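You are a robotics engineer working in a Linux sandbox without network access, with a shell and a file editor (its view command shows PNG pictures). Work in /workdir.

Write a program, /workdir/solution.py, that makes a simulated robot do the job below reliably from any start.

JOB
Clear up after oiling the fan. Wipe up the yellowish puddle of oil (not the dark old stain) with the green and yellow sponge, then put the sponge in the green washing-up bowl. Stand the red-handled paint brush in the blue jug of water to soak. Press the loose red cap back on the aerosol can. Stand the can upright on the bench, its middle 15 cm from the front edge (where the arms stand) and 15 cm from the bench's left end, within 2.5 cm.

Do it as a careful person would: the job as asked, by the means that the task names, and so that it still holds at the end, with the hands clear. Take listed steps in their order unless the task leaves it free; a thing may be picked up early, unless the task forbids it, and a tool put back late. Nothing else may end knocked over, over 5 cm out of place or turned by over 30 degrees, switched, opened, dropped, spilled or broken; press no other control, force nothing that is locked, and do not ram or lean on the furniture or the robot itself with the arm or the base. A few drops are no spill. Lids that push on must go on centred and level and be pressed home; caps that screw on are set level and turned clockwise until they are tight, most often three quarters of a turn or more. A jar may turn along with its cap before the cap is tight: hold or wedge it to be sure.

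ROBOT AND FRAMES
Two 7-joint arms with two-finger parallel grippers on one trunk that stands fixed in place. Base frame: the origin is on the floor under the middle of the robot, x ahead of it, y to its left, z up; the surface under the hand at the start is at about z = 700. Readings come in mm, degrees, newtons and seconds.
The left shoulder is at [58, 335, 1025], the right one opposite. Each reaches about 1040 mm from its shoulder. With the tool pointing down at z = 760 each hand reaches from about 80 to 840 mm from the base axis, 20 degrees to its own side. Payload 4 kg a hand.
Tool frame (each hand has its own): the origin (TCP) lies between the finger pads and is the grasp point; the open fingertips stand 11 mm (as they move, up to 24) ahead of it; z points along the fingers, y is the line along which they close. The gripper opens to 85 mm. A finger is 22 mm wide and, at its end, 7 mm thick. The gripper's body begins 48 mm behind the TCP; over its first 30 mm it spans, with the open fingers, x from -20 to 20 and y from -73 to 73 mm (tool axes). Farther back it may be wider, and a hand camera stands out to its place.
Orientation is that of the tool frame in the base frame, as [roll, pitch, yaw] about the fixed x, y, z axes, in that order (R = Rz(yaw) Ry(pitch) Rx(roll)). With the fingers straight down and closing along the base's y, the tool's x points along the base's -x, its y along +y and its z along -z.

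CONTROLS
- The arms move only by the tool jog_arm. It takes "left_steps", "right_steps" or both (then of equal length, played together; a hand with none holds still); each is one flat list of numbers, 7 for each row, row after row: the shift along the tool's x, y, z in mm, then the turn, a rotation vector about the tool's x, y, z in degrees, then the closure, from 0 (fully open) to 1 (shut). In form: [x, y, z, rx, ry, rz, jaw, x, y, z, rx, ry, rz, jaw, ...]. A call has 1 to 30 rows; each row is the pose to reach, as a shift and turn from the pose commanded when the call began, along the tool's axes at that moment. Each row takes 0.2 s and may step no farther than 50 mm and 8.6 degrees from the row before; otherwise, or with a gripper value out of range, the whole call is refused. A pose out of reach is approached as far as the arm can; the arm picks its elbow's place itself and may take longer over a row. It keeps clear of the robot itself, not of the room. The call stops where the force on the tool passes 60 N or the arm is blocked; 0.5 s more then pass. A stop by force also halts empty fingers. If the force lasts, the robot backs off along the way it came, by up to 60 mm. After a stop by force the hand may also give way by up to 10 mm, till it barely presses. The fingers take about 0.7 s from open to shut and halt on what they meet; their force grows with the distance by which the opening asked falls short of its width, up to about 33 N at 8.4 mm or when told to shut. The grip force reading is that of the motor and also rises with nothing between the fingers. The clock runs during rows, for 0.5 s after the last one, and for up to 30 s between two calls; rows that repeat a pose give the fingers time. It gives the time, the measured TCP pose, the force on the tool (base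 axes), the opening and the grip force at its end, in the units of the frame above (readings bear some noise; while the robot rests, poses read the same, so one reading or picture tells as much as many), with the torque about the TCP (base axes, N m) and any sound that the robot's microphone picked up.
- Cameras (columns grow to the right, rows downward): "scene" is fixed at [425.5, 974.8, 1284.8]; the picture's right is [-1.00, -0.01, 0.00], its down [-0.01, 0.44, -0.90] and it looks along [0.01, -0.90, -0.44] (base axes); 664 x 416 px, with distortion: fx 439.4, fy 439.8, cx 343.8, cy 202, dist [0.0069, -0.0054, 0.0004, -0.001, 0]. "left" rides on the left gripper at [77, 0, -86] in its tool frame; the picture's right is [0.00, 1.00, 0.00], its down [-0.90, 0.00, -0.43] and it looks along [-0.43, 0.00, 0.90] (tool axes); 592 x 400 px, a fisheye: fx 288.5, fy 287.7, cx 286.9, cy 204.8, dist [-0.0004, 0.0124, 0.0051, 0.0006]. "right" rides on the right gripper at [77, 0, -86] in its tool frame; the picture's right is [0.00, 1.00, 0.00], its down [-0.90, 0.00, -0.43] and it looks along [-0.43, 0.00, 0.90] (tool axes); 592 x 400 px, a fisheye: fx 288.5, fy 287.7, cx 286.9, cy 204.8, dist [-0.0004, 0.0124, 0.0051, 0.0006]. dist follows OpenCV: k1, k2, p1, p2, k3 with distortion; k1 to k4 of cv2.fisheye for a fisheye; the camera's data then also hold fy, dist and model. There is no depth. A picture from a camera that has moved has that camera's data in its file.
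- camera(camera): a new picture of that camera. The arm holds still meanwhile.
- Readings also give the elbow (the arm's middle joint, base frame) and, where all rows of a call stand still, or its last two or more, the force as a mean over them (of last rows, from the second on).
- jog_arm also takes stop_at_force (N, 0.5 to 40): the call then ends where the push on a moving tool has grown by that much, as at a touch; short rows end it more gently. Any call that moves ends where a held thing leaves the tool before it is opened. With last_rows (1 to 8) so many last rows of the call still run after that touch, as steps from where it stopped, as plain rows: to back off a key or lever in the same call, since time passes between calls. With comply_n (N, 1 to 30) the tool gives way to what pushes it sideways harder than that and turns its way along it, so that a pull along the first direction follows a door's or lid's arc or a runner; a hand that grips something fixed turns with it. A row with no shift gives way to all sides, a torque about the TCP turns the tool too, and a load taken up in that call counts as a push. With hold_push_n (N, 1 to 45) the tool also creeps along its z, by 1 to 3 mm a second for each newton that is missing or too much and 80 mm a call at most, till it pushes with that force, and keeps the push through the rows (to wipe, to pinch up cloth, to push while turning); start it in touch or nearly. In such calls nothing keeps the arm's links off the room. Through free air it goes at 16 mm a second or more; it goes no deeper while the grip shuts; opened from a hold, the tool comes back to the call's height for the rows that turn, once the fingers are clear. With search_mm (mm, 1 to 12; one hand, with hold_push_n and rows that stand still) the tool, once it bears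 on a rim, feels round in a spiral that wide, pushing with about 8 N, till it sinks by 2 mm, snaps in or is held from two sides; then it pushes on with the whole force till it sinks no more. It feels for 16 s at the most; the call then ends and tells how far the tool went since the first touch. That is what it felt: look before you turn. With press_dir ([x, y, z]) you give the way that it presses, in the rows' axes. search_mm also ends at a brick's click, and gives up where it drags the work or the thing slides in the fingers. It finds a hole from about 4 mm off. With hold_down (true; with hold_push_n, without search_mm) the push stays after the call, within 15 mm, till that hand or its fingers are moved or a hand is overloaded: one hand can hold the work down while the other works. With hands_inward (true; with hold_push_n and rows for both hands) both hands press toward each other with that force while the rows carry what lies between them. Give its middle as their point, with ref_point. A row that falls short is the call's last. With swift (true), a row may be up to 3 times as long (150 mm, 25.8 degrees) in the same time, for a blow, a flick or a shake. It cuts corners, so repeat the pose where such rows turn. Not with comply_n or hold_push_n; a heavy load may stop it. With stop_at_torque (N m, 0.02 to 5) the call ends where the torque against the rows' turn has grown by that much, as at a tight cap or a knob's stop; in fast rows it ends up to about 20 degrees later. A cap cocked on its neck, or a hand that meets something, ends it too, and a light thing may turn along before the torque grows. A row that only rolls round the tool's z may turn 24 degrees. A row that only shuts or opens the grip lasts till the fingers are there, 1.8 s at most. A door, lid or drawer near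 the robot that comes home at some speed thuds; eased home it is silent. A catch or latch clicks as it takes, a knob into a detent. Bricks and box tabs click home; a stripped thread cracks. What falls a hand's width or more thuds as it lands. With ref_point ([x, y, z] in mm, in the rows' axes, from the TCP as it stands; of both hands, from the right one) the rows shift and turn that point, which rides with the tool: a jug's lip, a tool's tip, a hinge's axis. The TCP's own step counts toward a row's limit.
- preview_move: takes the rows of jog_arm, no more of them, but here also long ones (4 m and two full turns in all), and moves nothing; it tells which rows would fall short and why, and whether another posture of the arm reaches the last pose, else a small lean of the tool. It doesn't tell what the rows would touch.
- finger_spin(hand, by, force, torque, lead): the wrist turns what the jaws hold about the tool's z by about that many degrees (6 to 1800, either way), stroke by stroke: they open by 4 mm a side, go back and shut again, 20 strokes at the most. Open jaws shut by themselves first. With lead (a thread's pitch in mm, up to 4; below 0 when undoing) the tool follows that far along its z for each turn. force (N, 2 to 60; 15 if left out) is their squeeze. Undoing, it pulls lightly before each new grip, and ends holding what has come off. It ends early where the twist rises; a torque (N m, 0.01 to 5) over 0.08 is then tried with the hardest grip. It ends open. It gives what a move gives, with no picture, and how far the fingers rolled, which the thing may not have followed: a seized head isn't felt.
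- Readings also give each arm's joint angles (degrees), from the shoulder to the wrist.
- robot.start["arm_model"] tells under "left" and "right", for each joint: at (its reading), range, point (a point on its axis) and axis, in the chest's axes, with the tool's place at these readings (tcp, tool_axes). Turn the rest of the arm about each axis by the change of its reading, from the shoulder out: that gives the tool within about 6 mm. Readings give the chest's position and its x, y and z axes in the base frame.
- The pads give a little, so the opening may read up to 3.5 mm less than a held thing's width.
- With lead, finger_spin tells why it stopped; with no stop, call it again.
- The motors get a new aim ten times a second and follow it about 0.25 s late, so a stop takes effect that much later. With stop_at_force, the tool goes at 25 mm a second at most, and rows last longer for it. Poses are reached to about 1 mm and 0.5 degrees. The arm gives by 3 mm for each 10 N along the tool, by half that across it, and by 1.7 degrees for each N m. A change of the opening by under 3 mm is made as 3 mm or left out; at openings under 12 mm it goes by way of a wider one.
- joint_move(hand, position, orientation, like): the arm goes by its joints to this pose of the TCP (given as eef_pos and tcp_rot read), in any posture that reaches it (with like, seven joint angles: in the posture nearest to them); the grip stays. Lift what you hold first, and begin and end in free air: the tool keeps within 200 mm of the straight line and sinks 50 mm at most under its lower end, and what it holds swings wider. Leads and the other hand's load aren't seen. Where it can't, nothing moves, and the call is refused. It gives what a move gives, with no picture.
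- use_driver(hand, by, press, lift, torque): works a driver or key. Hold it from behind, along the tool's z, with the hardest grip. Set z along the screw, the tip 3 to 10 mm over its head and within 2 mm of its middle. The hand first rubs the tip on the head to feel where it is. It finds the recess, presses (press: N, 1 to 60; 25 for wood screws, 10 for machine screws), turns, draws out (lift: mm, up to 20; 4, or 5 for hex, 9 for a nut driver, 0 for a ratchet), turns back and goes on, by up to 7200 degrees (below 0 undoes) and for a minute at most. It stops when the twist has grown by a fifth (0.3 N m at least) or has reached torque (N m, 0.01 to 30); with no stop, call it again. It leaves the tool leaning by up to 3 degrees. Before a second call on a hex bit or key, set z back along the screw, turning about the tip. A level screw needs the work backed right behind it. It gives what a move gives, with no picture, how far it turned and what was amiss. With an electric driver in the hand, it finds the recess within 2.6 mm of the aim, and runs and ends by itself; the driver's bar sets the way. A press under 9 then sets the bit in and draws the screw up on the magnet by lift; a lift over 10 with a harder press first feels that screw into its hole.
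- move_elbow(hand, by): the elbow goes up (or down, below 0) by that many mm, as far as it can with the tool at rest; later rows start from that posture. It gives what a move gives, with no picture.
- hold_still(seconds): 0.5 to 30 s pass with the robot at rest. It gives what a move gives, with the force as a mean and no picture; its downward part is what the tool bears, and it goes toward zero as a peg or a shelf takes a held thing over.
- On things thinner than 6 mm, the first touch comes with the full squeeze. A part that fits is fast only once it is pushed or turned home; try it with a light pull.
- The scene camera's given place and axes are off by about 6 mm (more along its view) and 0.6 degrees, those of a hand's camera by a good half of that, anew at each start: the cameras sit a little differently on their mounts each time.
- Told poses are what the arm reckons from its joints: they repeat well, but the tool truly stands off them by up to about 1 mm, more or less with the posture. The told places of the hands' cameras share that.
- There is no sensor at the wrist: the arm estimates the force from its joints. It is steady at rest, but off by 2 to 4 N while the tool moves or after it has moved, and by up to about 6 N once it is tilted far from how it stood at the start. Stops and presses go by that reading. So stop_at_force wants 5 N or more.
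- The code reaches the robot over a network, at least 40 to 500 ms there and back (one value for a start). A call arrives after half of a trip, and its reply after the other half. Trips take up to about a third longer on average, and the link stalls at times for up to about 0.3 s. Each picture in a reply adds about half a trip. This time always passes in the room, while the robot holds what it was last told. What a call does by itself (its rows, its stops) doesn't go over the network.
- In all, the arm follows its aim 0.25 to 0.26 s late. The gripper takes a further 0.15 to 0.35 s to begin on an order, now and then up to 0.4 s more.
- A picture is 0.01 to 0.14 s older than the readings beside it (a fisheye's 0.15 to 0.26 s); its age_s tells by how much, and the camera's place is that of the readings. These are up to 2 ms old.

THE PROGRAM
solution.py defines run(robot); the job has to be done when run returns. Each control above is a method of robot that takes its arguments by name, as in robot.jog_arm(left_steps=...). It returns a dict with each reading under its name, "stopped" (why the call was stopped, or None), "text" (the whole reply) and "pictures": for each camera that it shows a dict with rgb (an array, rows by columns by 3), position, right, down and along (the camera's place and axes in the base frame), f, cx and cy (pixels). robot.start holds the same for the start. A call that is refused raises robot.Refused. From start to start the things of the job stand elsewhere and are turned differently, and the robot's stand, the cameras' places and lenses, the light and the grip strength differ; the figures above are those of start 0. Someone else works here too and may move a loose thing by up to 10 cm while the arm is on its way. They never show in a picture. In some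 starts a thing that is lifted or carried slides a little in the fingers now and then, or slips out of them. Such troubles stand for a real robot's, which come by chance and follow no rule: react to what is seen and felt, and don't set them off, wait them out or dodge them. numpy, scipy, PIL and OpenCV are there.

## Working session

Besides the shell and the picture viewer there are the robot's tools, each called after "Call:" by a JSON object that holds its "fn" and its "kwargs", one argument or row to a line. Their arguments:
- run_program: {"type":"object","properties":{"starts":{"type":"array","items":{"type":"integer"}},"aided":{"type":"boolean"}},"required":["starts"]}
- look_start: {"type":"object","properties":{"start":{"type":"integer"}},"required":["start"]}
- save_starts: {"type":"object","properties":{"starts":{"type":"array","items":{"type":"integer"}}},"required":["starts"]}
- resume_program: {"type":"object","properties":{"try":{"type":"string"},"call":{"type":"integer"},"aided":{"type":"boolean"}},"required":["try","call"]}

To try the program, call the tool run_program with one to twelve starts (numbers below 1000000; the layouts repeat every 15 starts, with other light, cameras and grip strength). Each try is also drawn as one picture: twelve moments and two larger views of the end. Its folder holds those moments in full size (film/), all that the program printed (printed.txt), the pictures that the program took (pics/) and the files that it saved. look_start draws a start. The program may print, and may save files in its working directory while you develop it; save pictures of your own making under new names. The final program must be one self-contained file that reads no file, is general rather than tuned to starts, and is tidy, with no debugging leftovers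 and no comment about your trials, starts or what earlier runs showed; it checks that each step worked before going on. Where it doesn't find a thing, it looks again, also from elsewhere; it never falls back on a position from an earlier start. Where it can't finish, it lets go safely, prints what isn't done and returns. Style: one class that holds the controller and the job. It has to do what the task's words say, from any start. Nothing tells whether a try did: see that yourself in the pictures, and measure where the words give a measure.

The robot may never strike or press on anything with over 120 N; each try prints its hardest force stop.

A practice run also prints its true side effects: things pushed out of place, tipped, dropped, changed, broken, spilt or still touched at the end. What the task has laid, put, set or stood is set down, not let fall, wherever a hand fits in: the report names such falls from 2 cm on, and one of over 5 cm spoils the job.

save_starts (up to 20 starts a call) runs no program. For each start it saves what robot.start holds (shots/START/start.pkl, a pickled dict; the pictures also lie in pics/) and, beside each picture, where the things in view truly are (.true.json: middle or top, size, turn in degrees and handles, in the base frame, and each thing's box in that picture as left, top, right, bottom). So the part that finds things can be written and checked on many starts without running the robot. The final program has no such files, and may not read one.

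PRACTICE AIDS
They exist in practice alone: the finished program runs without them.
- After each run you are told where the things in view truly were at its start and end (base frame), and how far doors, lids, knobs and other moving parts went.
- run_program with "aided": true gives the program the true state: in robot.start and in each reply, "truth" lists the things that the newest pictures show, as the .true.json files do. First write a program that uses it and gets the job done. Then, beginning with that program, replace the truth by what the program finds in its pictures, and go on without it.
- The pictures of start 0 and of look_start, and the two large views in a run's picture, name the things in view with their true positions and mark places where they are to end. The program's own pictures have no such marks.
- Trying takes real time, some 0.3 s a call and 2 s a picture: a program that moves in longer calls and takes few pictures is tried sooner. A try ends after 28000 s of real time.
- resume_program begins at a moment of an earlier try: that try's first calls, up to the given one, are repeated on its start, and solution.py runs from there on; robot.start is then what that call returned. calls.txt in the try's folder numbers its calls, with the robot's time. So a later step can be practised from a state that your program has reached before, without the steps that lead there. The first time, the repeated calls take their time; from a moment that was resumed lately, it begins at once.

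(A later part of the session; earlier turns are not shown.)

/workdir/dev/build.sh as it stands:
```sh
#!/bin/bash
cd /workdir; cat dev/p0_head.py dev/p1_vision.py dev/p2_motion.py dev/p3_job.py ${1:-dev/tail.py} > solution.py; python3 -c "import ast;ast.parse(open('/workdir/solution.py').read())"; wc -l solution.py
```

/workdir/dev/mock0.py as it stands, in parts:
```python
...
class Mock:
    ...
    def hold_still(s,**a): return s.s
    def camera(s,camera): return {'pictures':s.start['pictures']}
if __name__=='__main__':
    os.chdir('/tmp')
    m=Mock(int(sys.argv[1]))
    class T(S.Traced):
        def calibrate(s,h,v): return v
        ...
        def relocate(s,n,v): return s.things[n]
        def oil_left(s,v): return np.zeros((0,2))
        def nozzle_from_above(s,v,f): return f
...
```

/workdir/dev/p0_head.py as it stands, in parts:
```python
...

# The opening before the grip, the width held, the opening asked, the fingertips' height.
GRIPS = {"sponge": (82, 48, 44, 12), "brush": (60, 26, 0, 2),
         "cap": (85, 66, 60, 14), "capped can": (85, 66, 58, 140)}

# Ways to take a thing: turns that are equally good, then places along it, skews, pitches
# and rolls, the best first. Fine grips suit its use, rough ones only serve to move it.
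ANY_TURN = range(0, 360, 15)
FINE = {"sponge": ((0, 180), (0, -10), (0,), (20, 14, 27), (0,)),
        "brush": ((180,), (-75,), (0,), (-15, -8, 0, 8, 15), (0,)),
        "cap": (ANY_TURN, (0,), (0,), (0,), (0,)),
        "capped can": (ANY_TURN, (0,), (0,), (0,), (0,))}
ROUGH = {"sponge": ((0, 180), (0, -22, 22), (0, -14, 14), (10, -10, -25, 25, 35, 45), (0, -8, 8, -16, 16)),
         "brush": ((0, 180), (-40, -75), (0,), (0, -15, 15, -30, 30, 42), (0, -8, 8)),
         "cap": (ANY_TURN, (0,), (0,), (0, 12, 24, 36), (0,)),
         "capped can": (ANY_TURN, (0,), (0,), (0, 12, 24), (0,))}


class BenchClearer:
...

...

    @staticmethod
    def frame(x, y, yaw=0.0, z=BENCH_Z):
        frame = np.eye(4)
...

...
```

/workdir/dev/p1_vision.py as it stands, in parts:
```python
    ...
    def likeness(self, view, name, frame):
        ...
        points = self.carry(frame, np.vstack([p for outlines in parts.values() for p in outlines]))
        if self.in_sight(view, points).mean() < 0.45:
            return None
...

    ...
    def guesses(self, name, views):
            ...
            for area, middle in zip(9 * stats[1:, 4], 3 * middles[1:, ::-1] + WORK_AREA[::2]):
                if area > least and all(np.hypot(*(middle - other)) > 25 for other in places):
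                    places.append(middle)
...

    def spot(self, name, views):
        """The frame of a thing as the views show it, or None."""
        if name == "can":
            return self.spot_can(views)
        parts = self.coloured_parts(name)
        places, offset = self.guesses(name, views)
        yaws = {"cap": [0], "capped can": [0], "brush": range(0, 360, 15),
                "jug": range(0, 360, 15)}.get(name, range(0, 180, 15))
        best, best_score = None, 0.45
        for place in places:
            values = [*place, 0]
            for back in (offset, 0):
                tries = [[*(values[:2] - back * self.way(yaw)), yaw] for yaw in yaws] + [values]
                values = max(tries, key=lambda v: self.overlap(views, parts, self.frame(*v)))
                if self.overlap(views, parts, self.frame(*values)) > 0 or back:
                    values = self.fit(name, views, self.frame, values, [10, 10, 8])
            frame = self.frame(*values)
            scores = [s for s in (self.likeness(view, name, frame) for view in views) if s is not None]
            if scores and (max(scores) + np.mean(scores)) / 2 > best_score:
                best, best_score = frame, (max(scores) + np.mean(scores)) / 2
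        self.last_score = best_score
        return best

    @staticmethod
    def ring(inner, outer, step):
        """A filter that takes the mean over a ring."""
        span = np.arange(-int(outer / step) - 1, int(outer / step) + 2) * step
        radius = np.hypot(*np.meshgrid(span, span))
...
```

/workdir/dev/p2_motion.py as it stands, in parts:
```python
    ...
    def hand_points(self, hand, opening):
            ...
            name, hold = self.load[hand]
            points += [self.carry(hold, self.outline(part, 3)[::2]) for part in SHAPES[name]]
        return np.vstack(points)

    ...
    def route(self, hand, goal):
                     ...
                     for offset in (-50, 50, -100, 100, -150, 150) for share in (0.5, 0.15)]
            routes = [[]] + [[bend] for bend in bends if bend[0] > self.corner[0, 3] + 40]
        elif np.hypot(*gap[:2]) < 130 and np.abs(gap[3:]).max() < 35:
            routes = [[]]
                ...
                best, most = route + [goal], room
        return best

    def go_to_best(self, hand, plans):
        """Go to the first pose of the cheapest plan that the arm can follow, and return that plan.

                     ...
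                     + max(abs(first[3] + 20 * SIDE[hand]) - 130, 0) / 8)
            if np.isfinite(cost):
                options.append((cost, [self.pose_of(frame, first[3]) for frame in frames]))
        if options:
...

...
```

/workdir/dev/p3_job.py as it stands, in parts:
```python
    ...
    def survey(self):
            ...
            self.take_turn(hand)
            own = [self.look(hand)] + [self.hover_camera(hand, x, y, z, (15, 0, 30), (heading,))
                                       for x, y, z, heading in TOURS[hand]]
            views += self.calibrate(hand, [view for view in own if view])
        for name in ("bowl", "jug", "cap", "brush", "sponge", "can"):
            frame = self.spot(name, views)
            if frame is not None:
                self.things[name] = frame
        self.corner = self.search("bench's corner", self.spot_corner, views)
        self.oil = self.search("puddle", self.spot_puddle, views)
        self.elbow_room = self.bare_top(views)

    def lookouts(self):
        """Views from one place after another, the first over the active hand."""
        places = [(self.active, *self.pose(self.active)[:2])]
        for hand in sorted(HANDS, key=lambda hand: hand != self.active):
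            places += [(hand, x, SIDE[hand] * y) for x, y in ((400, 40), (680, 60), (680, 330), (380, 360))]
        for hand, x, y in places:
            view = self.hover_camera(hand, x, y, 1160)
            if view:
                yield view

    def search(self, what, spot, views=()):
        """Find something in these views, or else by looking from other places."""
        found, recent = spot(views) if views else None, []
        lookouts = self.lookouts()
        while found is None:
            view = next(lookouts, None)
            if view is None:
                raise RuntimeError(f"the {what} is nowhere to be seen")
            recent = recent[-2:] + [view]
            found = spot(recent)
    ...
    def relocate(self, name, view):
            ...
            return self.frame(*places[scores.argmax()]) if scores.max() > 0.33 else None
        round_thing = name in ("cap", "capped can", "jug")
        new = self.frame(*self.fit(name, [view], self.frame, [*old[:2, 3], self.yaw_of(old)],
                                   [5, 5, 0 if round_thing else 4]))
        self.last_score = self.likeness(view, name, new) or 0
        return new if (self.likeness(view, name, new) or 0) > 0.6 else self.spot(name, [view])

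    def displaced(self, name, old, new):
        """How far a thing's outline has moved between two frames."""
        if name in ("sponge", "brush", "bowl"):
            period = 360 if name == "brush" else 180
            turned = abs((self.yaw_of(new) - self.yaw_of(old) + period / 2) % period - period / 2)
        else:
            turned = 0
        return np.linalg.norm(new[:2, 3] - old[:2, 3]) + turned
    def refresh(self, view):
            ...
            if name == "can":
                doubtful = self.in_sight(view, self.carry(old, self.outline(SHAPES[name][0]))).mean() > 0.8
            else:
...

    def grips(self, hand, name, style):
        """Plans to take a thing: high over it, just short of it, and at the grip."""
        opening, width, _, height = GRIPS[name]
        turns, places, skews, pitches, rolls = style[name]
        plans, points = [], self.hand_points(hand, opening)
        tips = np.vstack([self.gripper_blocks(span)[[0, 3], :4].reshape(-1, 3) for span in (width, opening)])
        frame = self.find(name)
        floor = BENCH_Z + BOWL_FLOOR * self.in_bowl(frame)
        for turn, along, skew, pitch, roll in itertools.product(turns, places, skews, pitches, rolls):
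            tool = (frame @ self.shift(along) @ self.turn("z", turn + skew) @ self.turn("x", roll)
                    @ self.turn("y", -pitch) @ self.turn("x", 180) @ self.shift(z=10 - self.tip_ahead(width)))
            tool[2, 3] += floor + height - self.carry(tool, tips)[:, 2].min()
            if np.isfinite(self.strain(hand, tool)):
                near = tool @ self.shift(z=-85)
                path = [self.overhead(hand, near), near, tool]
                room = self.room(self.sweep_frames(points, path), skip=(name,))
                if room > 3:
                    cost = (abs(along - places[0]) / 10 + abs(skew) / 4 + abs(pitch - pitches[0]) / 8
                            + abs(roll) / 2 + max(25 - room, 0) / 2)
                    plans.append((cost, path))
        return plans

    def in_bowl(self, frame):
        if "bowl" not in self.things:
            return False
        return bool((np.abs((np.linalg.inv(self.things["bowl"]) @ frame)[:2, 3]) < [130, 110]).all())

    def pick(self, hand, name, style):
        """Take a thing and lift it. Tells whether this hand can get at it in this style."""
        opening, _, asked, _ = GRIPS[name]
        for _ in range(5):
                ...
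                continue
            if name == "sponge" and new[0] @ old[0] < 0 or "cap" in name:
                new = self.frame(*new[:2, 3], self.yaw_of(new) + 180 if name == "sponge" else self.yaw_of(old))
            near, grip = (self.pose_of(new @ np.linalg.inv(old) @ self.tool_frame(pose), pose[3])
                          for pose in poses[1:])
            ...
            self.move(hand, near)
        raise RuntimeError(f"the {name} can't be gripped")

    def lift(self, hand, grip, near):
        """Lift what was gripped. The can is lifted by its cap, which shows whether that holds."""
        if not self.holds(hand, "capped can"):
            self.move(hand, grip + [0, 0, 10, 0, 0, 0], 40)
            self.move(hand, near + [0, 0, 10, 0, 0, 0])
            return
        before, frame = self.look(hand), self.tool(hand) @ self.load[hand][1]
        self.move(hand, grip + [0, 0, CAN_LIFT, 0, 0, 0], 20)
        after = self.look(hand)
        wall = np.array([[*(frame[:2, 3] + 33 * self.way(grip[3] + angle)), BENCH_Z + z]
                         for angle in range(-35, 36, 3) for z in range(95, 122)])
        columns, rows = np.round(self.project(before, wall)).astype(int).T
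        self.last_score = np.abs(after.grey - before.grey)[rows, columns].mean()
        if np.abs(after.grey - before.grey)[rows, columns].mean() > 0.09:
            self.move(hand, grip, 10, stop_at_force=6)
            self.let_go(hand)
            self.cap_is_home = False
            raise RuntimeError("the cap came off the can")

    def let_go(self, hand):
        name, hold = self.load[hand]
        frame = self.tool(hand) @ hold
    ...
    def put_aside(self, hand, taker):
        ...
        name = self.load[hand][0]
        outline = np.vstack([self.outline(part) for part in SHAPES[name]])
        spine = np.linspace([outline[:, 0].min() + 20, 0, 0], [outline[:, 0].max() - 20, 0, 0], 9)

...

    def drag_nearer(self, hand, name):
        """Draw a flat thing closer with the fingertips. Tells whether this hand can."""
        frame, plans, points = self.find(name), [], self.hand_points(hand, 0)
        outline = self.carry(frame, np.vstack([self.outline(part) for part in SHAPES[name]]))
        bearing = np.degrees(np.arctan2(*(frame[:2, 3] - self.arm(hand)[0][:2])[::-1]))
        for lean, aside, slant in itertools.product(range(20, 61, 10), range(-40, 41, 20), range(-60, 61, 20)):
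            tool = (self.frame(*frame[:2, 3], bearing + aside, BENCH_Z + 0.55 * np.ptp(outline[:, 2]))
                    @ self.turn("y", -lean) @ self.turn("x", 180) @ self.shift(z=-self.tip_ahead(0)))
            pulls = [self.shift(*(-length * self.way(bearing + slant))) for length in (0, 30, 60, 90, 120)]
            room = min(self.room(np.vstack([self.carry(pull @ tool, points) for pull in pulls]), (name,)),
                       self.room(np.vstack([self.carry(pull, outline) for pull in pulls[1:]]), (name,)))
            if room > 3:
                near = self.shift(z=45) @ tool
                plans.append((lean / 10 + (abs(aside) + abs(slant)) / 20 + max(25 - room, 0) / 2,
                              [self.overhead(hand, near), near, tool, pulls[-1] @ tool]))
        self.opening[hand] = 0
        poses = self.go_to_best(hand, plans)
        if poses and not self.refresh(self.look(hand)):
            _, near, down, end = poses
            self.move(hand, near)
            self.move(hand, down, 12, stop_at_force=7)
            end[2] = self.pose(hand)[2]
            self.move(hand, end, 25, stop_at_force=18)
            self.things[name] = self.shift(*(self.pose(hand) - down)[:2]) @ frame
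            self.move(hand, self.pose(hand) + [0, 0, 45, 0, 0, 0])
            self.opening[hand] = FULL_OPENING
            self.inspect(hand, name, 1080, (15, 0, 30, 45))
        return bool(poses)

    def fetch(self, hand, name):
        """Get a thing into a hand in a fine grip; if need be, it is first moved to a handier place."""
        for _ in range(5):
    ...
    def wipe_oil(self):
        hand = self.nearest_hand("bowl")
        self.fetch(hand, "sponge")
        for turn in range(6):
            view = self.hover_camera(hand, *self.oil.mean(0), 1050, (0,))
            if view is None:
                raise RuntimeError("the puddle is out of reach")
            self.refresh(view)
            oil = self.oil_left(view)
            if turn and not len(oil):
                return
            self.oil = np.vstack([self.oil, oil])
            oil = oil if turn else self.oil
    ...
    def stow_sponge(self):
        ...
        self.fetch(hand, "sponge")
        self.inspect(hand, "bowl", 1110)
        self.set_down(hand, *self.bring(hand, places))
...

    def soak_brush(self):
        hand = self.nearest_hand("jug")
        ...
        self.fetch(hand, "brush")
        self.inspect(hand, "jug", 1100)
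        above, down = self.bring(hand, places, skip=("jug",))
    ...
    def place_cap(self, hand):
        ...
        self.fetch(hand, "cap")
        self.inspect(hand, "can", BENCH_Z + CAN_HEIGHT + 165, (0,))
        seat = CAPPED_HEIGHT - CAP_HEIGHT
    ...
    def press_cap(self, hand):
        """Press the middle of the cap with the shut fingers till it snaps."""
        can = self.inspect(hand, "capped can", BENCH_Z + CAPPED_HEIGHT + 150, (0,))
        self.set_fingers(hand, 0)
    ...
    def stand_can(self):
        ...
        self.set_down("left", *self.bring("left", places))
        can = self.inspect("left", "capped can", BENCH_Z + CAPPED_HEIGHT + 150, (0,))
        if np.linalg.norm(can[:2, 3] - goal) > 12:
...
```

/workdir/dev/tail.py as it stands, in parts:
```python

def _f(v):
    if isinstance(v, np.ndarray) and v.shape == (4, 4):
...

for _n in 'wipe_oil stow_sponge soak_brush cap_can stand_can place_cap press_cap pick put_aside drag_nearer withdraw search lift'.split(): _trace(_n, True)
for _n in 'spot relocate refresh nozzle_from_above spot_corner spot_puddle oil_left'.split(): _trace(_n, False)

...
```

```bash
cd /workdir && cp -r dev dev_006 && python3 - <<'E'
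import re
def sub(path, old, new, cnt=1):
    s=open(path).read(); assert s.count(old)>=1, (path, old[:60]); 
    assert cnt!=1 or s.count(old)==1, ('multi',path,old[:60])
    open(path,'w').write(s.replace(old,new))
open('/workdir/dev/ed.py','w').write('''
P={'0':'/workdir/dev/p0_head.py','1':'/workdir/dev/p1_vision.py','2':'/workdir/dev/p2_motion.py','3':'/workdir/dev/p3_job.py','t':'/workdir/dev/tail.py'}
import re
def sub(k, old, new):
    s=open(P[str(k)]).read(); assert s.count(old)==1, (k, s.count(old), old[:80])
    open(P[str(k)],'w').write(s.replace(old,new))
def fn(k, name, new):
    """replace the method called name by this text"""
    s=open(P[str(k)]).read()
    m=re.search(r'(    @staticmethod\\n)?    def '+name+r'\\(.*?(?=\\n\\n*    (def |@staticmethod|# ---)|\\n*\\Z)', s, re.S); assert m, name
    open(P[str(k)],'w').write(s[:m.start()]+new.strip('\\n')+s[m.end():])
''')
E
cd /workdir/dev && python3 - <<'E'
from ed import *
# ---- head
sub(0,'''# The opening before the grip, the width held, the opening asked, the fingertips' height.
GRIPS = {"sponge": (82, 48, 44, 12), "brush": (60, 26, 0, 2),
         "cap": (85, 66, 60, 14), "capped can": (85, 66, 58, 140)}

# Ways to take a thing: turns that are equally good, then places along it, skews, pitches
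# and rolls, the best first. Fine grips suit its use, rough ones only serve to move it.
ANY_TURN = range(0, 360, 15)
FINE = {"sponge": ((0, 180), (0, -10), (0,), (20, 14, 27), (0,)),
        "brush": ((180,), (-75,), (0,), (-15, -8, 0, 8, 15), (0,)),
        "cap": (ANY_TURN, (0,), (0,), (0,), (0,)),
        "capped can": (ANY_TURN, (0,), (0,), (0,), (0,))}
ROUGH = {"sponge": ((0, 180), (0, -22, 22), (0, -14, 14), (10, -10, -25, 25, 35, 45), (0, -8, 8, -16, 16)),
         "brush": ((0, 180), (-40, -75), (0,), (0, -15, 15, -30, 30, 42), (0, -8, 8)),
         "cap": (ANY_TURN, (0,), (0,), (0, 12, 24, 36), (0,)),
         "capped can": (ANY_TURN, (0,), (0,), (0, 12, 24), (0,))}
''','''# The opening before the grip, the width held and the opening asked.
GRIPS = {"sponge": (85, 48, 44), "brush": (60, 26, 0), "cap": (85, 66, 60), "capped can": (85, 66, 59)}

# Ways to take a thing: the fingertips' height, turns that are equally good, then places along
# it, skews, pitches and rolls, the best first. Fine grips suit its use, rough ones only move it.
ANY_TURN = range(0, 360, 15)
FINE = {"sponge": (12, (0, 180), (0, -10), (0,), (20, 14, 27), (0,)),
        "brush": (2, (180,), (-75,), (0,), (-15, -8, 0, 8, 15), (0,)),
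        "cap": (14, ANY_TURN, (0,), (0,), (0,), (0,)),
        "capped can": (140, ANY_TURN, (0,), (0,), (0,), (0,))}
ROUGH = {"sponge": (2, (0, 180), (0, -22, 22), (0, -12, 12, -24, 24), (10, -10, -25, 25, 35, 45, 54),
                    (0, -7, 7, -14, 14)),
         "brush": (2, (0, 180), (-40, -75), (0, -20, 20), (0, -15, 15, -30, 30, 42), (0, -8, 8)),
         "cap": (8, ANY_TURN, (0,), (0,), (0, 12, 24, 36), (0,)),
         "capped can": (136, ANY_TURN, (0,), (0,), (0, 12, 24), (0,))}
''')
sub(0,'''    @staticmethod
    def tip_ahead(opening):''','''    def surface(self, name, levels=2):
        return np.vstack([self.outline(part, levels) for part in SHAPES[name]])

    def on_bench(self, place, margin=0.0):
        """Whether a place lies this far inside the bench's front edge and left end."""
        ahead, left = (place - self.corner[:2, 3]) @ self.corner[:2, :2]
        return min(ahead, -left) > margin

    @staticmethod
    def tip_ahead(opening):''')
# ---- vision
sub(1,'''        if self.in_sight(view, points).mean() < 0.45:''','''        if self.in_sight(view, points).mean() < (0.3 if name == "bowl" else 0.45):''')
sub(1,'''                if area > least and all(np.hypot(*(middle - other)) > 25 for other in places):''',
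'''                if area > least and self.on_bench(middle) and all(np.hypot(*(middle - p)) > 25 for p in places):''')
fn(1,'spot','''
    def spot(self, name, views):
        """The frame of a thing as the views show it, or None. The sponge may stand on its edge."""
        if name == "can":
            return self.spot_can(views)
        parts = self.coloured_parts(name)
        places, offset = self.guesses(name, views)
        yaws = {"cap": [0], "capped can": [0], "brush": ANY_TURN, "jug": ANY_TURN}.get(name, range(0, 180, 15))
        rests = [(np.eye(4), 0)] + [(self.shift(0, 16, 30) @ self.turn("x", 90), 0.04)] * (name == "sponge")
        best, best_score = None, 0.45
        for place, (rest, doubt) in itertools.product(places, rests):
            def lying(x, y, yaw):
                return self.frame(x, y, yaw) @ rest

            values = [*place, 0]
            for back in (offset, 0):
                tries = [[*(values[:2] - back * self.way(yaw)), yaw] for yaw in yaws] + [values]
                values = max(tries, key=lambda v: self.overlap(views, parts, lying(*v)))
                if self.overlap(views, parts, lying(*values)) > 0 or back:
                    values = self.fit(name, views, lying, values, [10, 10, 8])
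            scores = [self.likeness(view, name, lying(*values)) for view in views]
            scores = [score - doubt for score in scores if score is not None]
            if scores and (max(scores) + np.mean(scores)) / 2 > best_score and self.on_bench(values[:2], 10):
                best, best_score = lying(*values), (max(scores) + np.mean(scores)) / 2
        self.last_score = best_score
        return best
''')
sub(1,'''        return best


    def oil_left''','''        return best

    def oil_left''')
# ---- motion
sub(2,'''            points += [self.carry(hold, self.outline(part, 3)[::2]) for part in SHAPES[name]]''','''            points.append(self.carry(hold, self.surface(name, 3)[::2]))''')
fn(2,'room','''
    def gap_to(self, name, points):
        """The least distance from these points to a thing, below 0 inside it. The bowl is hollow."""
        local, sides = self.carry(np.linalg.inv(self.things[name]), points), []
        for _, middle, length, width, radius, bottom, top, inset in SHAPES[name]:
            beyond = np.abs(local[:, :2] - [middle, 0]) - [length - radius, width - radius]
            side = (np.linalg.norm(np.maximum(beyond, 0), axis=1) + np.minimum(beyond.max(1), 0) - radius
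                    + inset * np.clip((top - local[:, 2]) / (top - bottom), 0, 1))
            sides.append((side, np.maximum(bottom - local[:, 2], local[:, 2] - top)))
        gap = min(self.least_gap(*pair) for pair in sides)
        if name == "bowl":
            gap = max(gap, self.least_gap(-sides[0][0] - 4, local[:, 2] - SHAPES[name][-1][6]))
        return gap

    def room(self, points, skip=()):
        """The least distance from these points to the things on the bench."""
        low = points[points[:, 2] < max(points[:, 2].min() + 1, BENCH_Z + 300)]
        return min([self.gap_to(name, low) for name in self.things if name not in skip] + [200.0])
''')
sub(2,'''            routes = [[]] + [[bend] for bend in bends if bend[0] > self.corner[0, 3] + 40]
''','''            routes = [[]] + [[bend] for bend in bends if self.on_bench(bend[:2], 45)]
            routes += [[start + [0, 0, z, 0, 0, 0], goal + [0, 0, z, 0, 0, 0]] for z in (30, 60)]
''')
sub(2,'''            if np.isfinite(cost):
                options.append''','''            if self.load[hand] and not self.on_bench((frames[0] @ self.load[hand][1])[:2, 3], 50):
                cost += 20
            if np.isfinite(cost):
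                options.append''')
fn(2,'hover_camera','''
    def camera_over(self, x, y, z, heading, lean):
        """The tool frame that puts a hand's camera at a place, looking down."""
        return self.frame(x, y, heading, z) @ self.turn("y", -lean) @ self.turn("x", 180) @ self.shift(-77, 0, 86)

    def look_from_best(self, hand, choices):
        """Take a picture from the cheapest of these costs and tool frames; None if none is reached."""
        points = self.hand_points(hand, self.opening[hand])
        plans = [(cost, [tool]) for cost, tool in choices if self.room(self.carry(tool, points)) > 25]
        return self.look(hand) if self.go_to_best(hand, plans) else None

    def hover_camera(self, hand, x, y, z, leans=(0,), headings=range(0, 360, 30)):
        """Take a picture from straight over a place."""
        return self.look_from_best(hand, [(abs(lean - leans[0]) / 8, self.camera_over(x, y, z, heading, lean))
                                          for heading, lean in itertools.product(headings, leans)])

    def view_aside(self, hand, points):
        """Take a picture from a new side, where the fingers and their load leave these points in sight."""
        own, choices = self.look(hand), []
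        for heading, lean, back, aside in itertools.product(range(0, 360, 30), (0, 15, 30, 45), (0, 130),
                                                            (-280, -170, 170, 280)):
            place = points[:, :2].mean(0) - back * self.way(heading) + aside * self.way(heading + 90)
            tool = self.camera_over(*place, 1080, heading, lean)
            seen = self.in_sight(own, self.carry(own.tool @ np.linalg.inv(tool), points)).mean()
            travel = np.linalg.norm(place - own.position[:2])
            if seen > 0.35 and travel > 90:
                choices.append((30 * (1 - seen) + np.hypot(back, aside) / 60 + lean / 10 + travel / 150, tool))
        return self.look_from_best(hand, choices)
''')
# ---- job
sub(3,'''        for name in ("bowl", "jug", "cap", "brush", "sponge", "can"):
            frame = self.spot(name, views)
            if frame is not None:
                self.things[name] = frame
        self.corner = self.search("bench's corner", self.spot_corner, views)
''','''        self.corner = self.search("bench's corner", self.spot_corner, views)
        for name in ("bowl", "jug", "cap", "brush", "sponge", "can"):
            frame = self.spot(name, views)
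            if frame is not None:
                self.things[name] = frame
''')
fn(3,'lookouts','''
    def lookouts(self):
        """Two views of one place after another, first of the place under the active hand."""
        places = [(self.active, *self.pose(self.active)[:2])]
        for hand in sorted(HANDS, key=lambda hand: hand != self.active):
            places += [(hand, x, SIDE[hand] * y) for x, y in ((420, 60), (780, 60), (740, 360), (380, 360))]
        for hand, x, y in places:
            ring = np.array([[*([x, y] + 130 * self.way(angle)), BENCH_Z] for angle in ANY_TURN])
            views = [view for view in (self.view_aside(hand, ring) for _ in range(2)) if view]
            if views:
                yield views
''')
fn(3,'search','''
    def search(self, what, spot, views=()):
        """Find something in these views, or else by looking from other places."""
        for views in itertools.chain([views] * bool(views), self.lookouts()):
            found = spot(views)
            if found is not None:
                return found
        raise RuntimeError(f"the {what} is nowhere to be seen")
''')
sub(3,'''        round_thing = name in ("cap", "capped can", "jug")
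        new = self.frame(*self.fit(name, [view], self.frame, [*old[:2, 3], self.yaw_of(old)],
                                   [5, 5, 0 if round_thing else 4]))
''','''
        def moved(x, y, yaw):
            return self.shift(x, y) @ self.shift(*old[:2, 3]) @ self.turn("z", yaw) @ self.shift(*-old[:2, 3]) @ old

        new = moved(*self.fit(name, [view], moved, [0, 0, 0], [5, 5, 0 if name in ROUND else 4]))
''')
sub(0,'''
# The opening before''','''ROUND = ("jug", "cap", "can", "capped can")

# The opening before''')
fn(3,'displaced','''
    def displaced(self, name, old, new):
        """How far a thing's outline has moved between two frames."""
        period = 360 if name == "brush" else 180
        turned = abs((self.yaw_of(new) - self.yaw_of(old) + period / 2) % period - period / 2)
        return np.linalg.norm(new[:3, 3] - old[:3, 3]) + turned * (name not in ROUND)
''')
fn(3,'inspect','''
    def inspect(self, hand, name):
        """Look at a thing until it is seen where it is thought to be. The can is seen from close above."""
        for _ in range(5):
            old = self.find(name)
            if name in ("can", "capped can"):
                view = self.hover_camera(hand, *old[:2, 3], BENCH_Z + CAN_HEIGHT + 165)
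            else:
                view = self.view_aside(hand, self.carry(old, self.surface(name)))
            if view is None:
                raise RuntimeError(f"the {hand} hand gets no view of the {name}")
            new = self.nozzle_from_above(view, old) if name == "can" else None
            exact = new is not None or name != "can"
            if new is None:
                new = self.relocate(name, view)
            self.refresh(view)
            if new is None:
                del self.things[name]
                continue
            self.things[name] = new
            if exact and self.displaced(name, old, new) < 15:
                return new
        raise RuntimeError(f"the {name} can't be made out")
''')
fn(3,'grips','''
    def grips(self, hand, name, style):
        """Plans to take a thing: high over it, just short of it, and at the grip."""
        opening, width, _ = GRIPS[name]
        height, turns, places, skews, pitches, rolls = style[name]
        plans, points = [], self.hand_points(hand, opening)
        tips = np.vstack([self.gripper_blocks(span)[[0, 3], :4].reshape(-1, 3) for span in (width, opening)])
        frame = self.find(name)
        if frame[2, 2] < 0.9:
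            return plans
        floor = BENCH_Z + BOWL_FLOOR * self.in_bowl(frame)
        for turn, along, skew, pitch, roll in itertools.product(turns, places, skews, pitches, rolls):
            tool = (frame @ self.shift(along) @ self.turn("z", turn + skew) @ self.turn("x", roll)
                    @ self.turn("y", -pitch) @ self.turn("x", 180) @ self.shift(z=10 - self.tip_ahead(width)))
            tool[2, 3] += floor + height - self.carry(tool, tips)[:, 2].min()
            if np.isfinite(self.strain(hand, tool)):
                near = tool @ self.shift(z=-85)
                path = [self.overhead(hand, near), near, tool]
                swept = self.sweep_frames(points, path)
                room, graze = self.room(swept, skip=(name,)), max(3 - self.gap_to(name, swept), 0)
                if room > 3 and graze < 7 and swept[:, 2].min() > floor:
                    cost = (abs(along - places[0]) / 10 + abs(skew) / 4 + abs(pitch - pitches[0]) / 8
                            + abs(roll) / 1.5 + max(25 - room, 0) / 2 + graze)
                    plans.append((cost, path))
        return plans
''')
sub(3,'opening, _, asked, _ = GRIPS[name]','opening, _, asked = GRIPS[name]')
sub(3,'''        outline = np.vstack([self.outline(part) for part in SHAPES[name]])
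        spine''','''        outline = self.surface(name)
        spine''')
sub(3,'''self.carry(frame, np.vstack([self.outline(part) for part in SHAPES[name]]))''','''self.carry(frame, self.surface(name))''')
sub(3,'self.inspect(hand, "bowl", 1110)','self.inspect(hand, "bowl")')
sub(3,'self.inspect(hand, "jug", 1100)','self.inspect(hand, "jug")')
sub(3,'self.inspect(hand, "can", BENCH_Z + CAN_HEIGHT + 165, (0,))','self.inspect(hand, "can")')
sub(3,'self.inspect(hand, "capped can", BENCH_Z + CAPPED_HEIGHT + 150, (0,))','self.inspect(hand, "capped can")')
sub(3,'self.inspect("left", "capped can", BENCH_Z + CAPPED_HEIGHT + 150, (0,))','self.inspect("left", "capped can")')
sub(3,'self.hover_camera(hand, *self.oil.mean(0), 1050, (0,))','self.hover_camera(hand, *self.oil.mean(0), 1050)')
E
cd /workdir && python3 - <<'E'
import sys; sys.path.insert(0,'/workdir/dev')
from ld import *
from truth import truth
def best(b,h):
    P=b.grips(h,'sponge',ROUGH)
    if not P: return 'none'
    c,p=min(((c+b.strain(h,p[-1]),p) for c,p in P),key=lambda x:x[0]); t=p[-1]; s=b.things['sponge']; L=np.linalg.inv(s)@t
    return f"n{len(P)} c{c:.0f} lean{np.degrees(np.arccos(-t[2,2])):.0f} roll{np.degrees(np.arcsin(t[2,1])):.0f} skew{np.degrees(np.arcsin(L[0,1])):.0f} x{L[0,3]:.0f}"
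for n in range(15):
    b=new(n); o,top=truth(n); b.things={k:b.frame(*v) for k,v in o.items()}; t=time.time()
    print(n,[f"{h[0]} F{len(b.grips(h,'sponge',FINE))} {best(b,h)}" for h in HANDS],f"{time.time()-t:.1f}s")
E
```

```text
0 ['l F0 n76 c13 lean45 roll0 skew24 x30', 'r F6 n567 c0 lean10 roll0 skew0 x2'] 2.5s
1 ['l F0 none', 'r F6 n585 c0 lean10 roll0 skew0 x2'] 2.1s
2 ['l F5 n314 c2 lean25 roll0 skew0 x5', 'r F12 n819 c0 lean10 roll0 skew-0 x-2'] 4.4s
3 ['l F0 n21 c10 lean54 roll0 skew0 x32', 'r F0 n146 c7 lean45 roll0 skew-12 x8'] 1.5s
4 ['l F6 n445 c0 lean10 roll0 skew0 x2', 'r F12 n799 c0 lean10 roll0 skew-0 x-2'] 5.3s
5 ['l F3 n154 c6 lean10 roll0 skew0 x2', 'r F9 n549 c0 lean10 roll0 skew-0 x-2'] 5.0s
6 ['l F0 n23 c16 lean54 roll0 skew-12 x31', 'r F0 n213 c8 lean45 roll0 skew-12 x8'] 1.1s
7 ['l F0 n53 c14 lean17 roll-14 skew-0 x2', 'r F0 n202 c6 lean45 roll0 skew0 x8'] 2.0s
8 ['l F0 n9 c27 lean54 roll-7 skew-24 x30', 'r F0 n14 c25 lean55 roll-14 skew-23 x8'] 1.4s
9 ['l F0 none', 'r F0 n153 c7 lean35 roll0 skew-12 x7'] 1.2s
10 ['l F0 n54 c10 lean54 roll0 skew0 x10', 'r F6 n513 c0 lean10 roll0 skew0 x2'] 2.4s
11 ['l F0 n161 c6 lean25 roll0 skew0 x5', 'r F0 n161 c6 lean25 roll0 skew0 x5'] 5.6s
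12 ['l F0 n97 c9 lean45 roll0 skew-12 x8', 'r F6 n643 c2 lean25 roll0 skew0 x5'] 3.9s
13 ['l F2 n258 c3 lean35 roll0 skew0 x7', 'r F6 n493 c0 lean10 roll0 skew0 x2'] 3.2s
14 ['l F0 n2 c25 lean37 roll-14 skew23 x17', 'r F0 n201 c8 lean45 roll0 skew12 x8'] 1.1s
```

```bash
cd /workdir/dev && python3 - <<'E'
from ed import *
sub(3,'''        raise RuntimeError(f"the {name} can't be gripped")
''','''        return False
''')
fn(3,'lift','''
    def lift(self, hand, grip, near):
        """Lift what was gripped. The can is lifted by its cap, which shows whether that holds."""
        if not self.holds(hand, "capped can"):
            self.move(hand, grip + [0, 0, 10, 0, 0, 0], 40)
            self.move(hand, near + [0, 0, 10, 0, 0, 0])
            return
        before, frame = self.look(hand), self.tool(hand) @ self.load[hand][1]
        self.move(hand, grip + [0, 0, CAN_LIFT, 0, 0, 0], 20)
        after = self.look(hand)
        label = np.array([[*(frame[:2, 3] + 33 * self.way(grip[3] + angle)), BENCH_Z + z]
                          for angle in range(-35, 36, 3) for z in range(50, 112, 2)])
        came, stayed = (np.abs(self.sample(after, after.grey, label + shift)
                               - self.sample(before, before.grey, label)).mean()
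                        for shift in ((after.tool - before.tool)[:3, 3], 0))
        self.last_score = came, stayed
        if stayed < 0.7 * came:
            self.move(hand, grip, 10, stop_at_force=6)
            self.let_go(hand)
            raise RuntimeError("the cap came off the can")
''')
fn(1,'in_sight','''
    def sample(self, view, image, points):
        pixels = self.project(view, points).astype(np.float32)[None]
        return cv2.remap(image, pixels[..., 0], pixels[..., 1], cv2.INTER_LINEAR)[0]

    def in_sight(self, view, points):
        """The share of these points that a view shows."""
        return self.sample(view, view.free, points).mean()
''')
sub(1,'self.in_sight(view, points).mean() <','self.in_sight(view, points) <')
sub(2,'np.linalg.inv(tool), points)).mean()','np.linalg.inv(tool), points))')
sub(3,'self.in_sight(view, self.carry(old, self.outline(SHAPES[name][0]))).mean() > 0.8','self.in_sight(view, self.carry(old, self.surface(name))) > 0.8')
fn(3,'drag_nearer','''
    def drag_nearer(self, hand, name):
        """Draw a low thing closer with the fingertips, or lay it flat. Tells whether this hand can."""
        frame, plans, points = self.find(name), [], self.hand_points(hand, 0)
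        outline = self.carry(frame, self.surface(name))
        middle = self.carry(frame, np.array([0, 0, SHAPES[name][0][6] / 2]))[:2]
        bearing = np.degrees(np.arctan2(*(middle - self.arm(hand)[0][:2])[::-1]))
        for lean, aside, slant in itertools.product(range(20, 61, 10), range(-40, 41, 20), range(-75, 76, 15)):
            tool = (self.frame(*middle, bearing + aside, outline[:, 2].max() - 12)
                    @ self.turn("y", -lean) @ self.turn("x", 180) @ self.shift(z=-self.tip_ahead(0)))
            pulls = [self.shift(*(-length * self.way(bearing + slant))) for length in (0, 30, 60, 90, 120)]
            room = min(self.room(np.vstack([self.carry(pull @ tool, points) for pull in pulls]), (name,)),
                       self.room(np.vstack([self.carry(pull, outline) for pull in pulls[1:]]), (name,)))
            lengthwise = abs(self.way(bearing + slant) @ frame[:2, 0])
            if room > 3:
                near = self.shift(z=45) @ tool
                cost = (lean / 10 + (abs(aside) + abs(slant)) / 20 + max(25 - room, 0) / 2
                        + 8 * abs(lengthwise - frame[2, 2]))
                plans.append((cost, [self.overhead(hand, near), near, tool, pulls[-1] @ tool]))
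        self.opening[hand] = 0
        poses = self.go_to_best(hand, plans)
        if poses and not self.refresh(self.look(hand)):
            _, near, down, end = poses
            self.move(hand, near)
            self.move(hand, down, 12, stop_at_force=7)
            end[2] = self.pose(hand)[2]
            self.move(hand, end, 25, stop_at_force=18)
            self.move(hand, self.pose(hand) + [0, 0, 60, 0, 0, 0])
            del self.things[name]
        return bool(poses)
''')
sub(3,'''        self.fetch(hand, "sponge")
        self.inspect(hand, "bowl")
        self.set_down(hand, *self.bring(hand, places))
        self.move(hand, self.raised(hand, self.pose(hand), OVERHEAD_Z))
        frame = self.relocate("sponge", self.look(hand))
        if frame is None or not self.in_bowl(frame):
            del self.things["sponge"]
            if not self.in_bowl(self.find("sponge")):
                raise RuntimeError("the sponge isn't in the bowl")
''','''        if self.load[hand] or not self.in_bowl(self.find("sponge")) or self.grips(hand, "sponge", FINE):
            self.fetch(hand, "sponge")
            self.inspect(hand, "bowl")
            self.set_down(hand, *self.bring(hand, places))
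            self.move(hand, self.raised(hand, self.pose(hand), OVERHEAD_Z))
            seen = self.relocate("sponge", self.look(hand))
            del self.things["sponge"]
            self.inspect(hand, "bowl")
            if (seen is None or not self.in_bowl(seen)) and not self.in_bowl(self.find("sponge")):
                raise RuntimeError("the sponge isn't in the bowl")
        self.things.pop("sponge", None)
''')
fn(3,'soak_brush','''
    def brush_in_jug(self, hand):
        """Look from two sides whether the brush stands in the jug."""
        jug, parts = self.inspect(hand, "jug"), self.coloured_parts("brush")
        points = self.carry(jug, np.vstack([self.surface("jug"), self.surface("jug") + [0, 0, 60]]))
        views = [view for view in (self.view_aside(hand, points) for _ in range(2)) if view]

        def leaning(ahead, aside, yaw, pitch):
            return (self.frame(*jug[:2, 3], yaw) @ self.shift(ahead, aside, 4) @ self.turn("y", pitch)
                    @ self.shift(-110, 0, -8))

        start = max(([15, 0, yaw, 65] for yaw in ANY_TURN),
                    key=lambda values: self.overlap(views, parts, leaning(*values)))
        values = self.fit("brush", views, leaning, start, [8, 8, 8, 4])
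        scores = [self.likeness(view, "brush", leaning(*values)) or 0 for view in views]
        self.last_score = scores, values
        if np.hypot(*values[:2]) > 60 or values[3] < 45 or min(scores, default=0) < 0.2:
            self.things.pop("brush", None)
            return False
        self.things["brush"] = leaning(*values)
        return True

    def soak_brush(self):
        hand = self.nearest_hand("jug")

        def places():
            jug = self.things["jug"]
            for yaw in ANY_TURN:
                foot = self.frame(*jug[:2, 3], yaw) @ self.shift(8)
                brush = foot @ self.turn("y", 72) @ self.shift(-110, 0, -8)
                facing_spout = abs((yaw - self.yaw_of(jug) + 180) % 360 - 180) < 40
                yield 4 * facing_spout, [self.shift(z=z) @ brush for z in (JUG_HEIGHT + 40, 6)]

        if "brush" not in self.things and not self.load[hand] and self.brush_in_jug(hand):
            return
        self.fetch(hand, "brush")
        self.inspect(hand, "jug")
        above, down = self.bring(hand, places, skip=("jug",))
        self.move(hand, above - [0, 0, 25, 0, 0, 0])
        if self.move(hand, down + [0, 0, 30, 0, 0, 0], 25, stop_at_force=7):
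            raise RuntimeError("the brush doesn't go into the jug")
        self.set_down(hand, self.pose(hand), down)
        self.move(hand, self.raised(hand, self.pose(hand), 1000))
        if not self.brush_in_jug(hand):
            raise RuntimeError("the brush doesn't stand in the jug")
''')
sub(3,'''            if name == "sponge" and new[0] @ old[0] < 0 or "cap" in name:
                new = self.frame(*new[:2, 3], self.yaw_of(new) + 180 if name == "sponge" else self.yaw_of(old))
''','''            if name in ROUND or new[:2, 0] @ old[:2, 0] < 0:
                new = self.frame(*new[:2, 3], self.yaw_of(old) if name in ROUND else self.yaw_of(new) + 180)
''')
# tracing to a file
sub('t','''def _f(v):''','''import builtins


def print(*a):
    with open('trace.txt', 'a') as f: builtins.print(*a, file=f)
    if str(a[0]).startswith(('Setback', 'Not done', 'The job')): builtins.print(*a)


def _f(v):''')
sub('t',"'spot relocate refresh","'brush_in_jug spot relocate refresh")
sub('t',"for _n in 'wipe_oil","for _n in 'inspect wipe_oil")
sub('t',"withdraw search lift'","withdraw lift'")
E
cd /workdir && sed -i 's/        def oil_left(s,v)/        def brush_in_jug(s,h): return True\n        def lift(s,h,g,n): s.move(h,g+[0,0,12,0,0,0]); s.holds(h,"capped can") or s.move(h,n)\n        def project_off(s): pass\n        def oil_left(s,v)/; /def project(s,v,p)/d; s/os.remove(.views.pkl.)/os.remove("views.pkl"); os.rename("trace.txt",f"trace{sys.argv[1]}.txt"); print(round(m.s["clock"]))/' dev/mock0.py && python3 - <<'E'
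s=open('/workdir/dev/mock0.py').read()
s=s.replace("    def camera(s,camera): return {'pictures':s.start['pictures']}","""    def camera(s,camera):
        p=dict(s.start['pictures'][camera]); D=s.F(camera)@np.linalg.inv(F0[camera])
        p['position']=D[:3,:3]@np.array(p['position'])+D[:3,3]
        for k in ('right','down','along'): p[k]=D[:3,:3]@np.array(p[k])
        return {'pictures':{camera:p}}""")
open('/workdir/dev/mock0.py','w').write(s)
E
dev/build.sh && for n in 8 5 11; do python3 dev/mock0.py $n; done; sed -E "s/([0-9])\.[0-9]( |\]|,)/\1\2/g; s/ F\[.*//" /tmp/trace5.txt | grep -A7 "inspect(.*\(bowl\|jug\)" | head -50
```

```text
1359 solution.py
The job is done.
240
The job is done.
205
The job is done.
230
> inspect(left,bowl)
#52 look left 
#54 72s/1 l [644 -17 967 -30 26 -15]
#55 look left 
  = inspect(left,bowl) (863,53,700 94d) 
#57 75s/2 l [778 86 940 4 14 1]
#58 76s/2 l [786 83 910 4 14 1]
#59 look left 
#60 78s/2 l [804 75 772 4 14 1]
#61 82s/2 l [808 74 742 4 14 1]
#62 83s/2 l [808 74 742 4 14 1]
#63 85s/2 l [792 73 805 4 14 1]
--
> inspect(left,bowl)
#66 look left 
#68 88s/2 l [739 223 964 -0 45 0]
#69 look left 
  = inspect(left,bowl) (863,53,700 94d) 
> soak_brush()
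> pick(right,brush,FINE)
#71 92s/2 l [400 430 1100 -0 -0 -0]
#73 97s/2 r [479 -359 1005 92 7 0]
#74 102s/2 r [559 -288 910 185 14 1]
#75 look right 
#76 103s/2 r [559 -288 810 185 14 1]
--
> inspect(right,jug)
#83 look right 
#85 112s/2 r [559 -288 910 185 14 1]
#86 117s/2 r [510 -455 994 90 -0 0]
#87 look right 
  = inspect(right,jug) (340,-377,700 105d) 
#89 119s/2 r [510 -455 1030 90 -0 0]
#90 122s/2 r [348 -347 1070 75 14 55]
#91 look right 
#92 123s/2 r [348 -347 1045 75 14 55]
#93 129s/2 r [348 -347 921 75 14 55]
#94 132s/2 r [348 -347 891 75 14 55]
#95 134s/2 r [348 -347 891 75 14 55]
```

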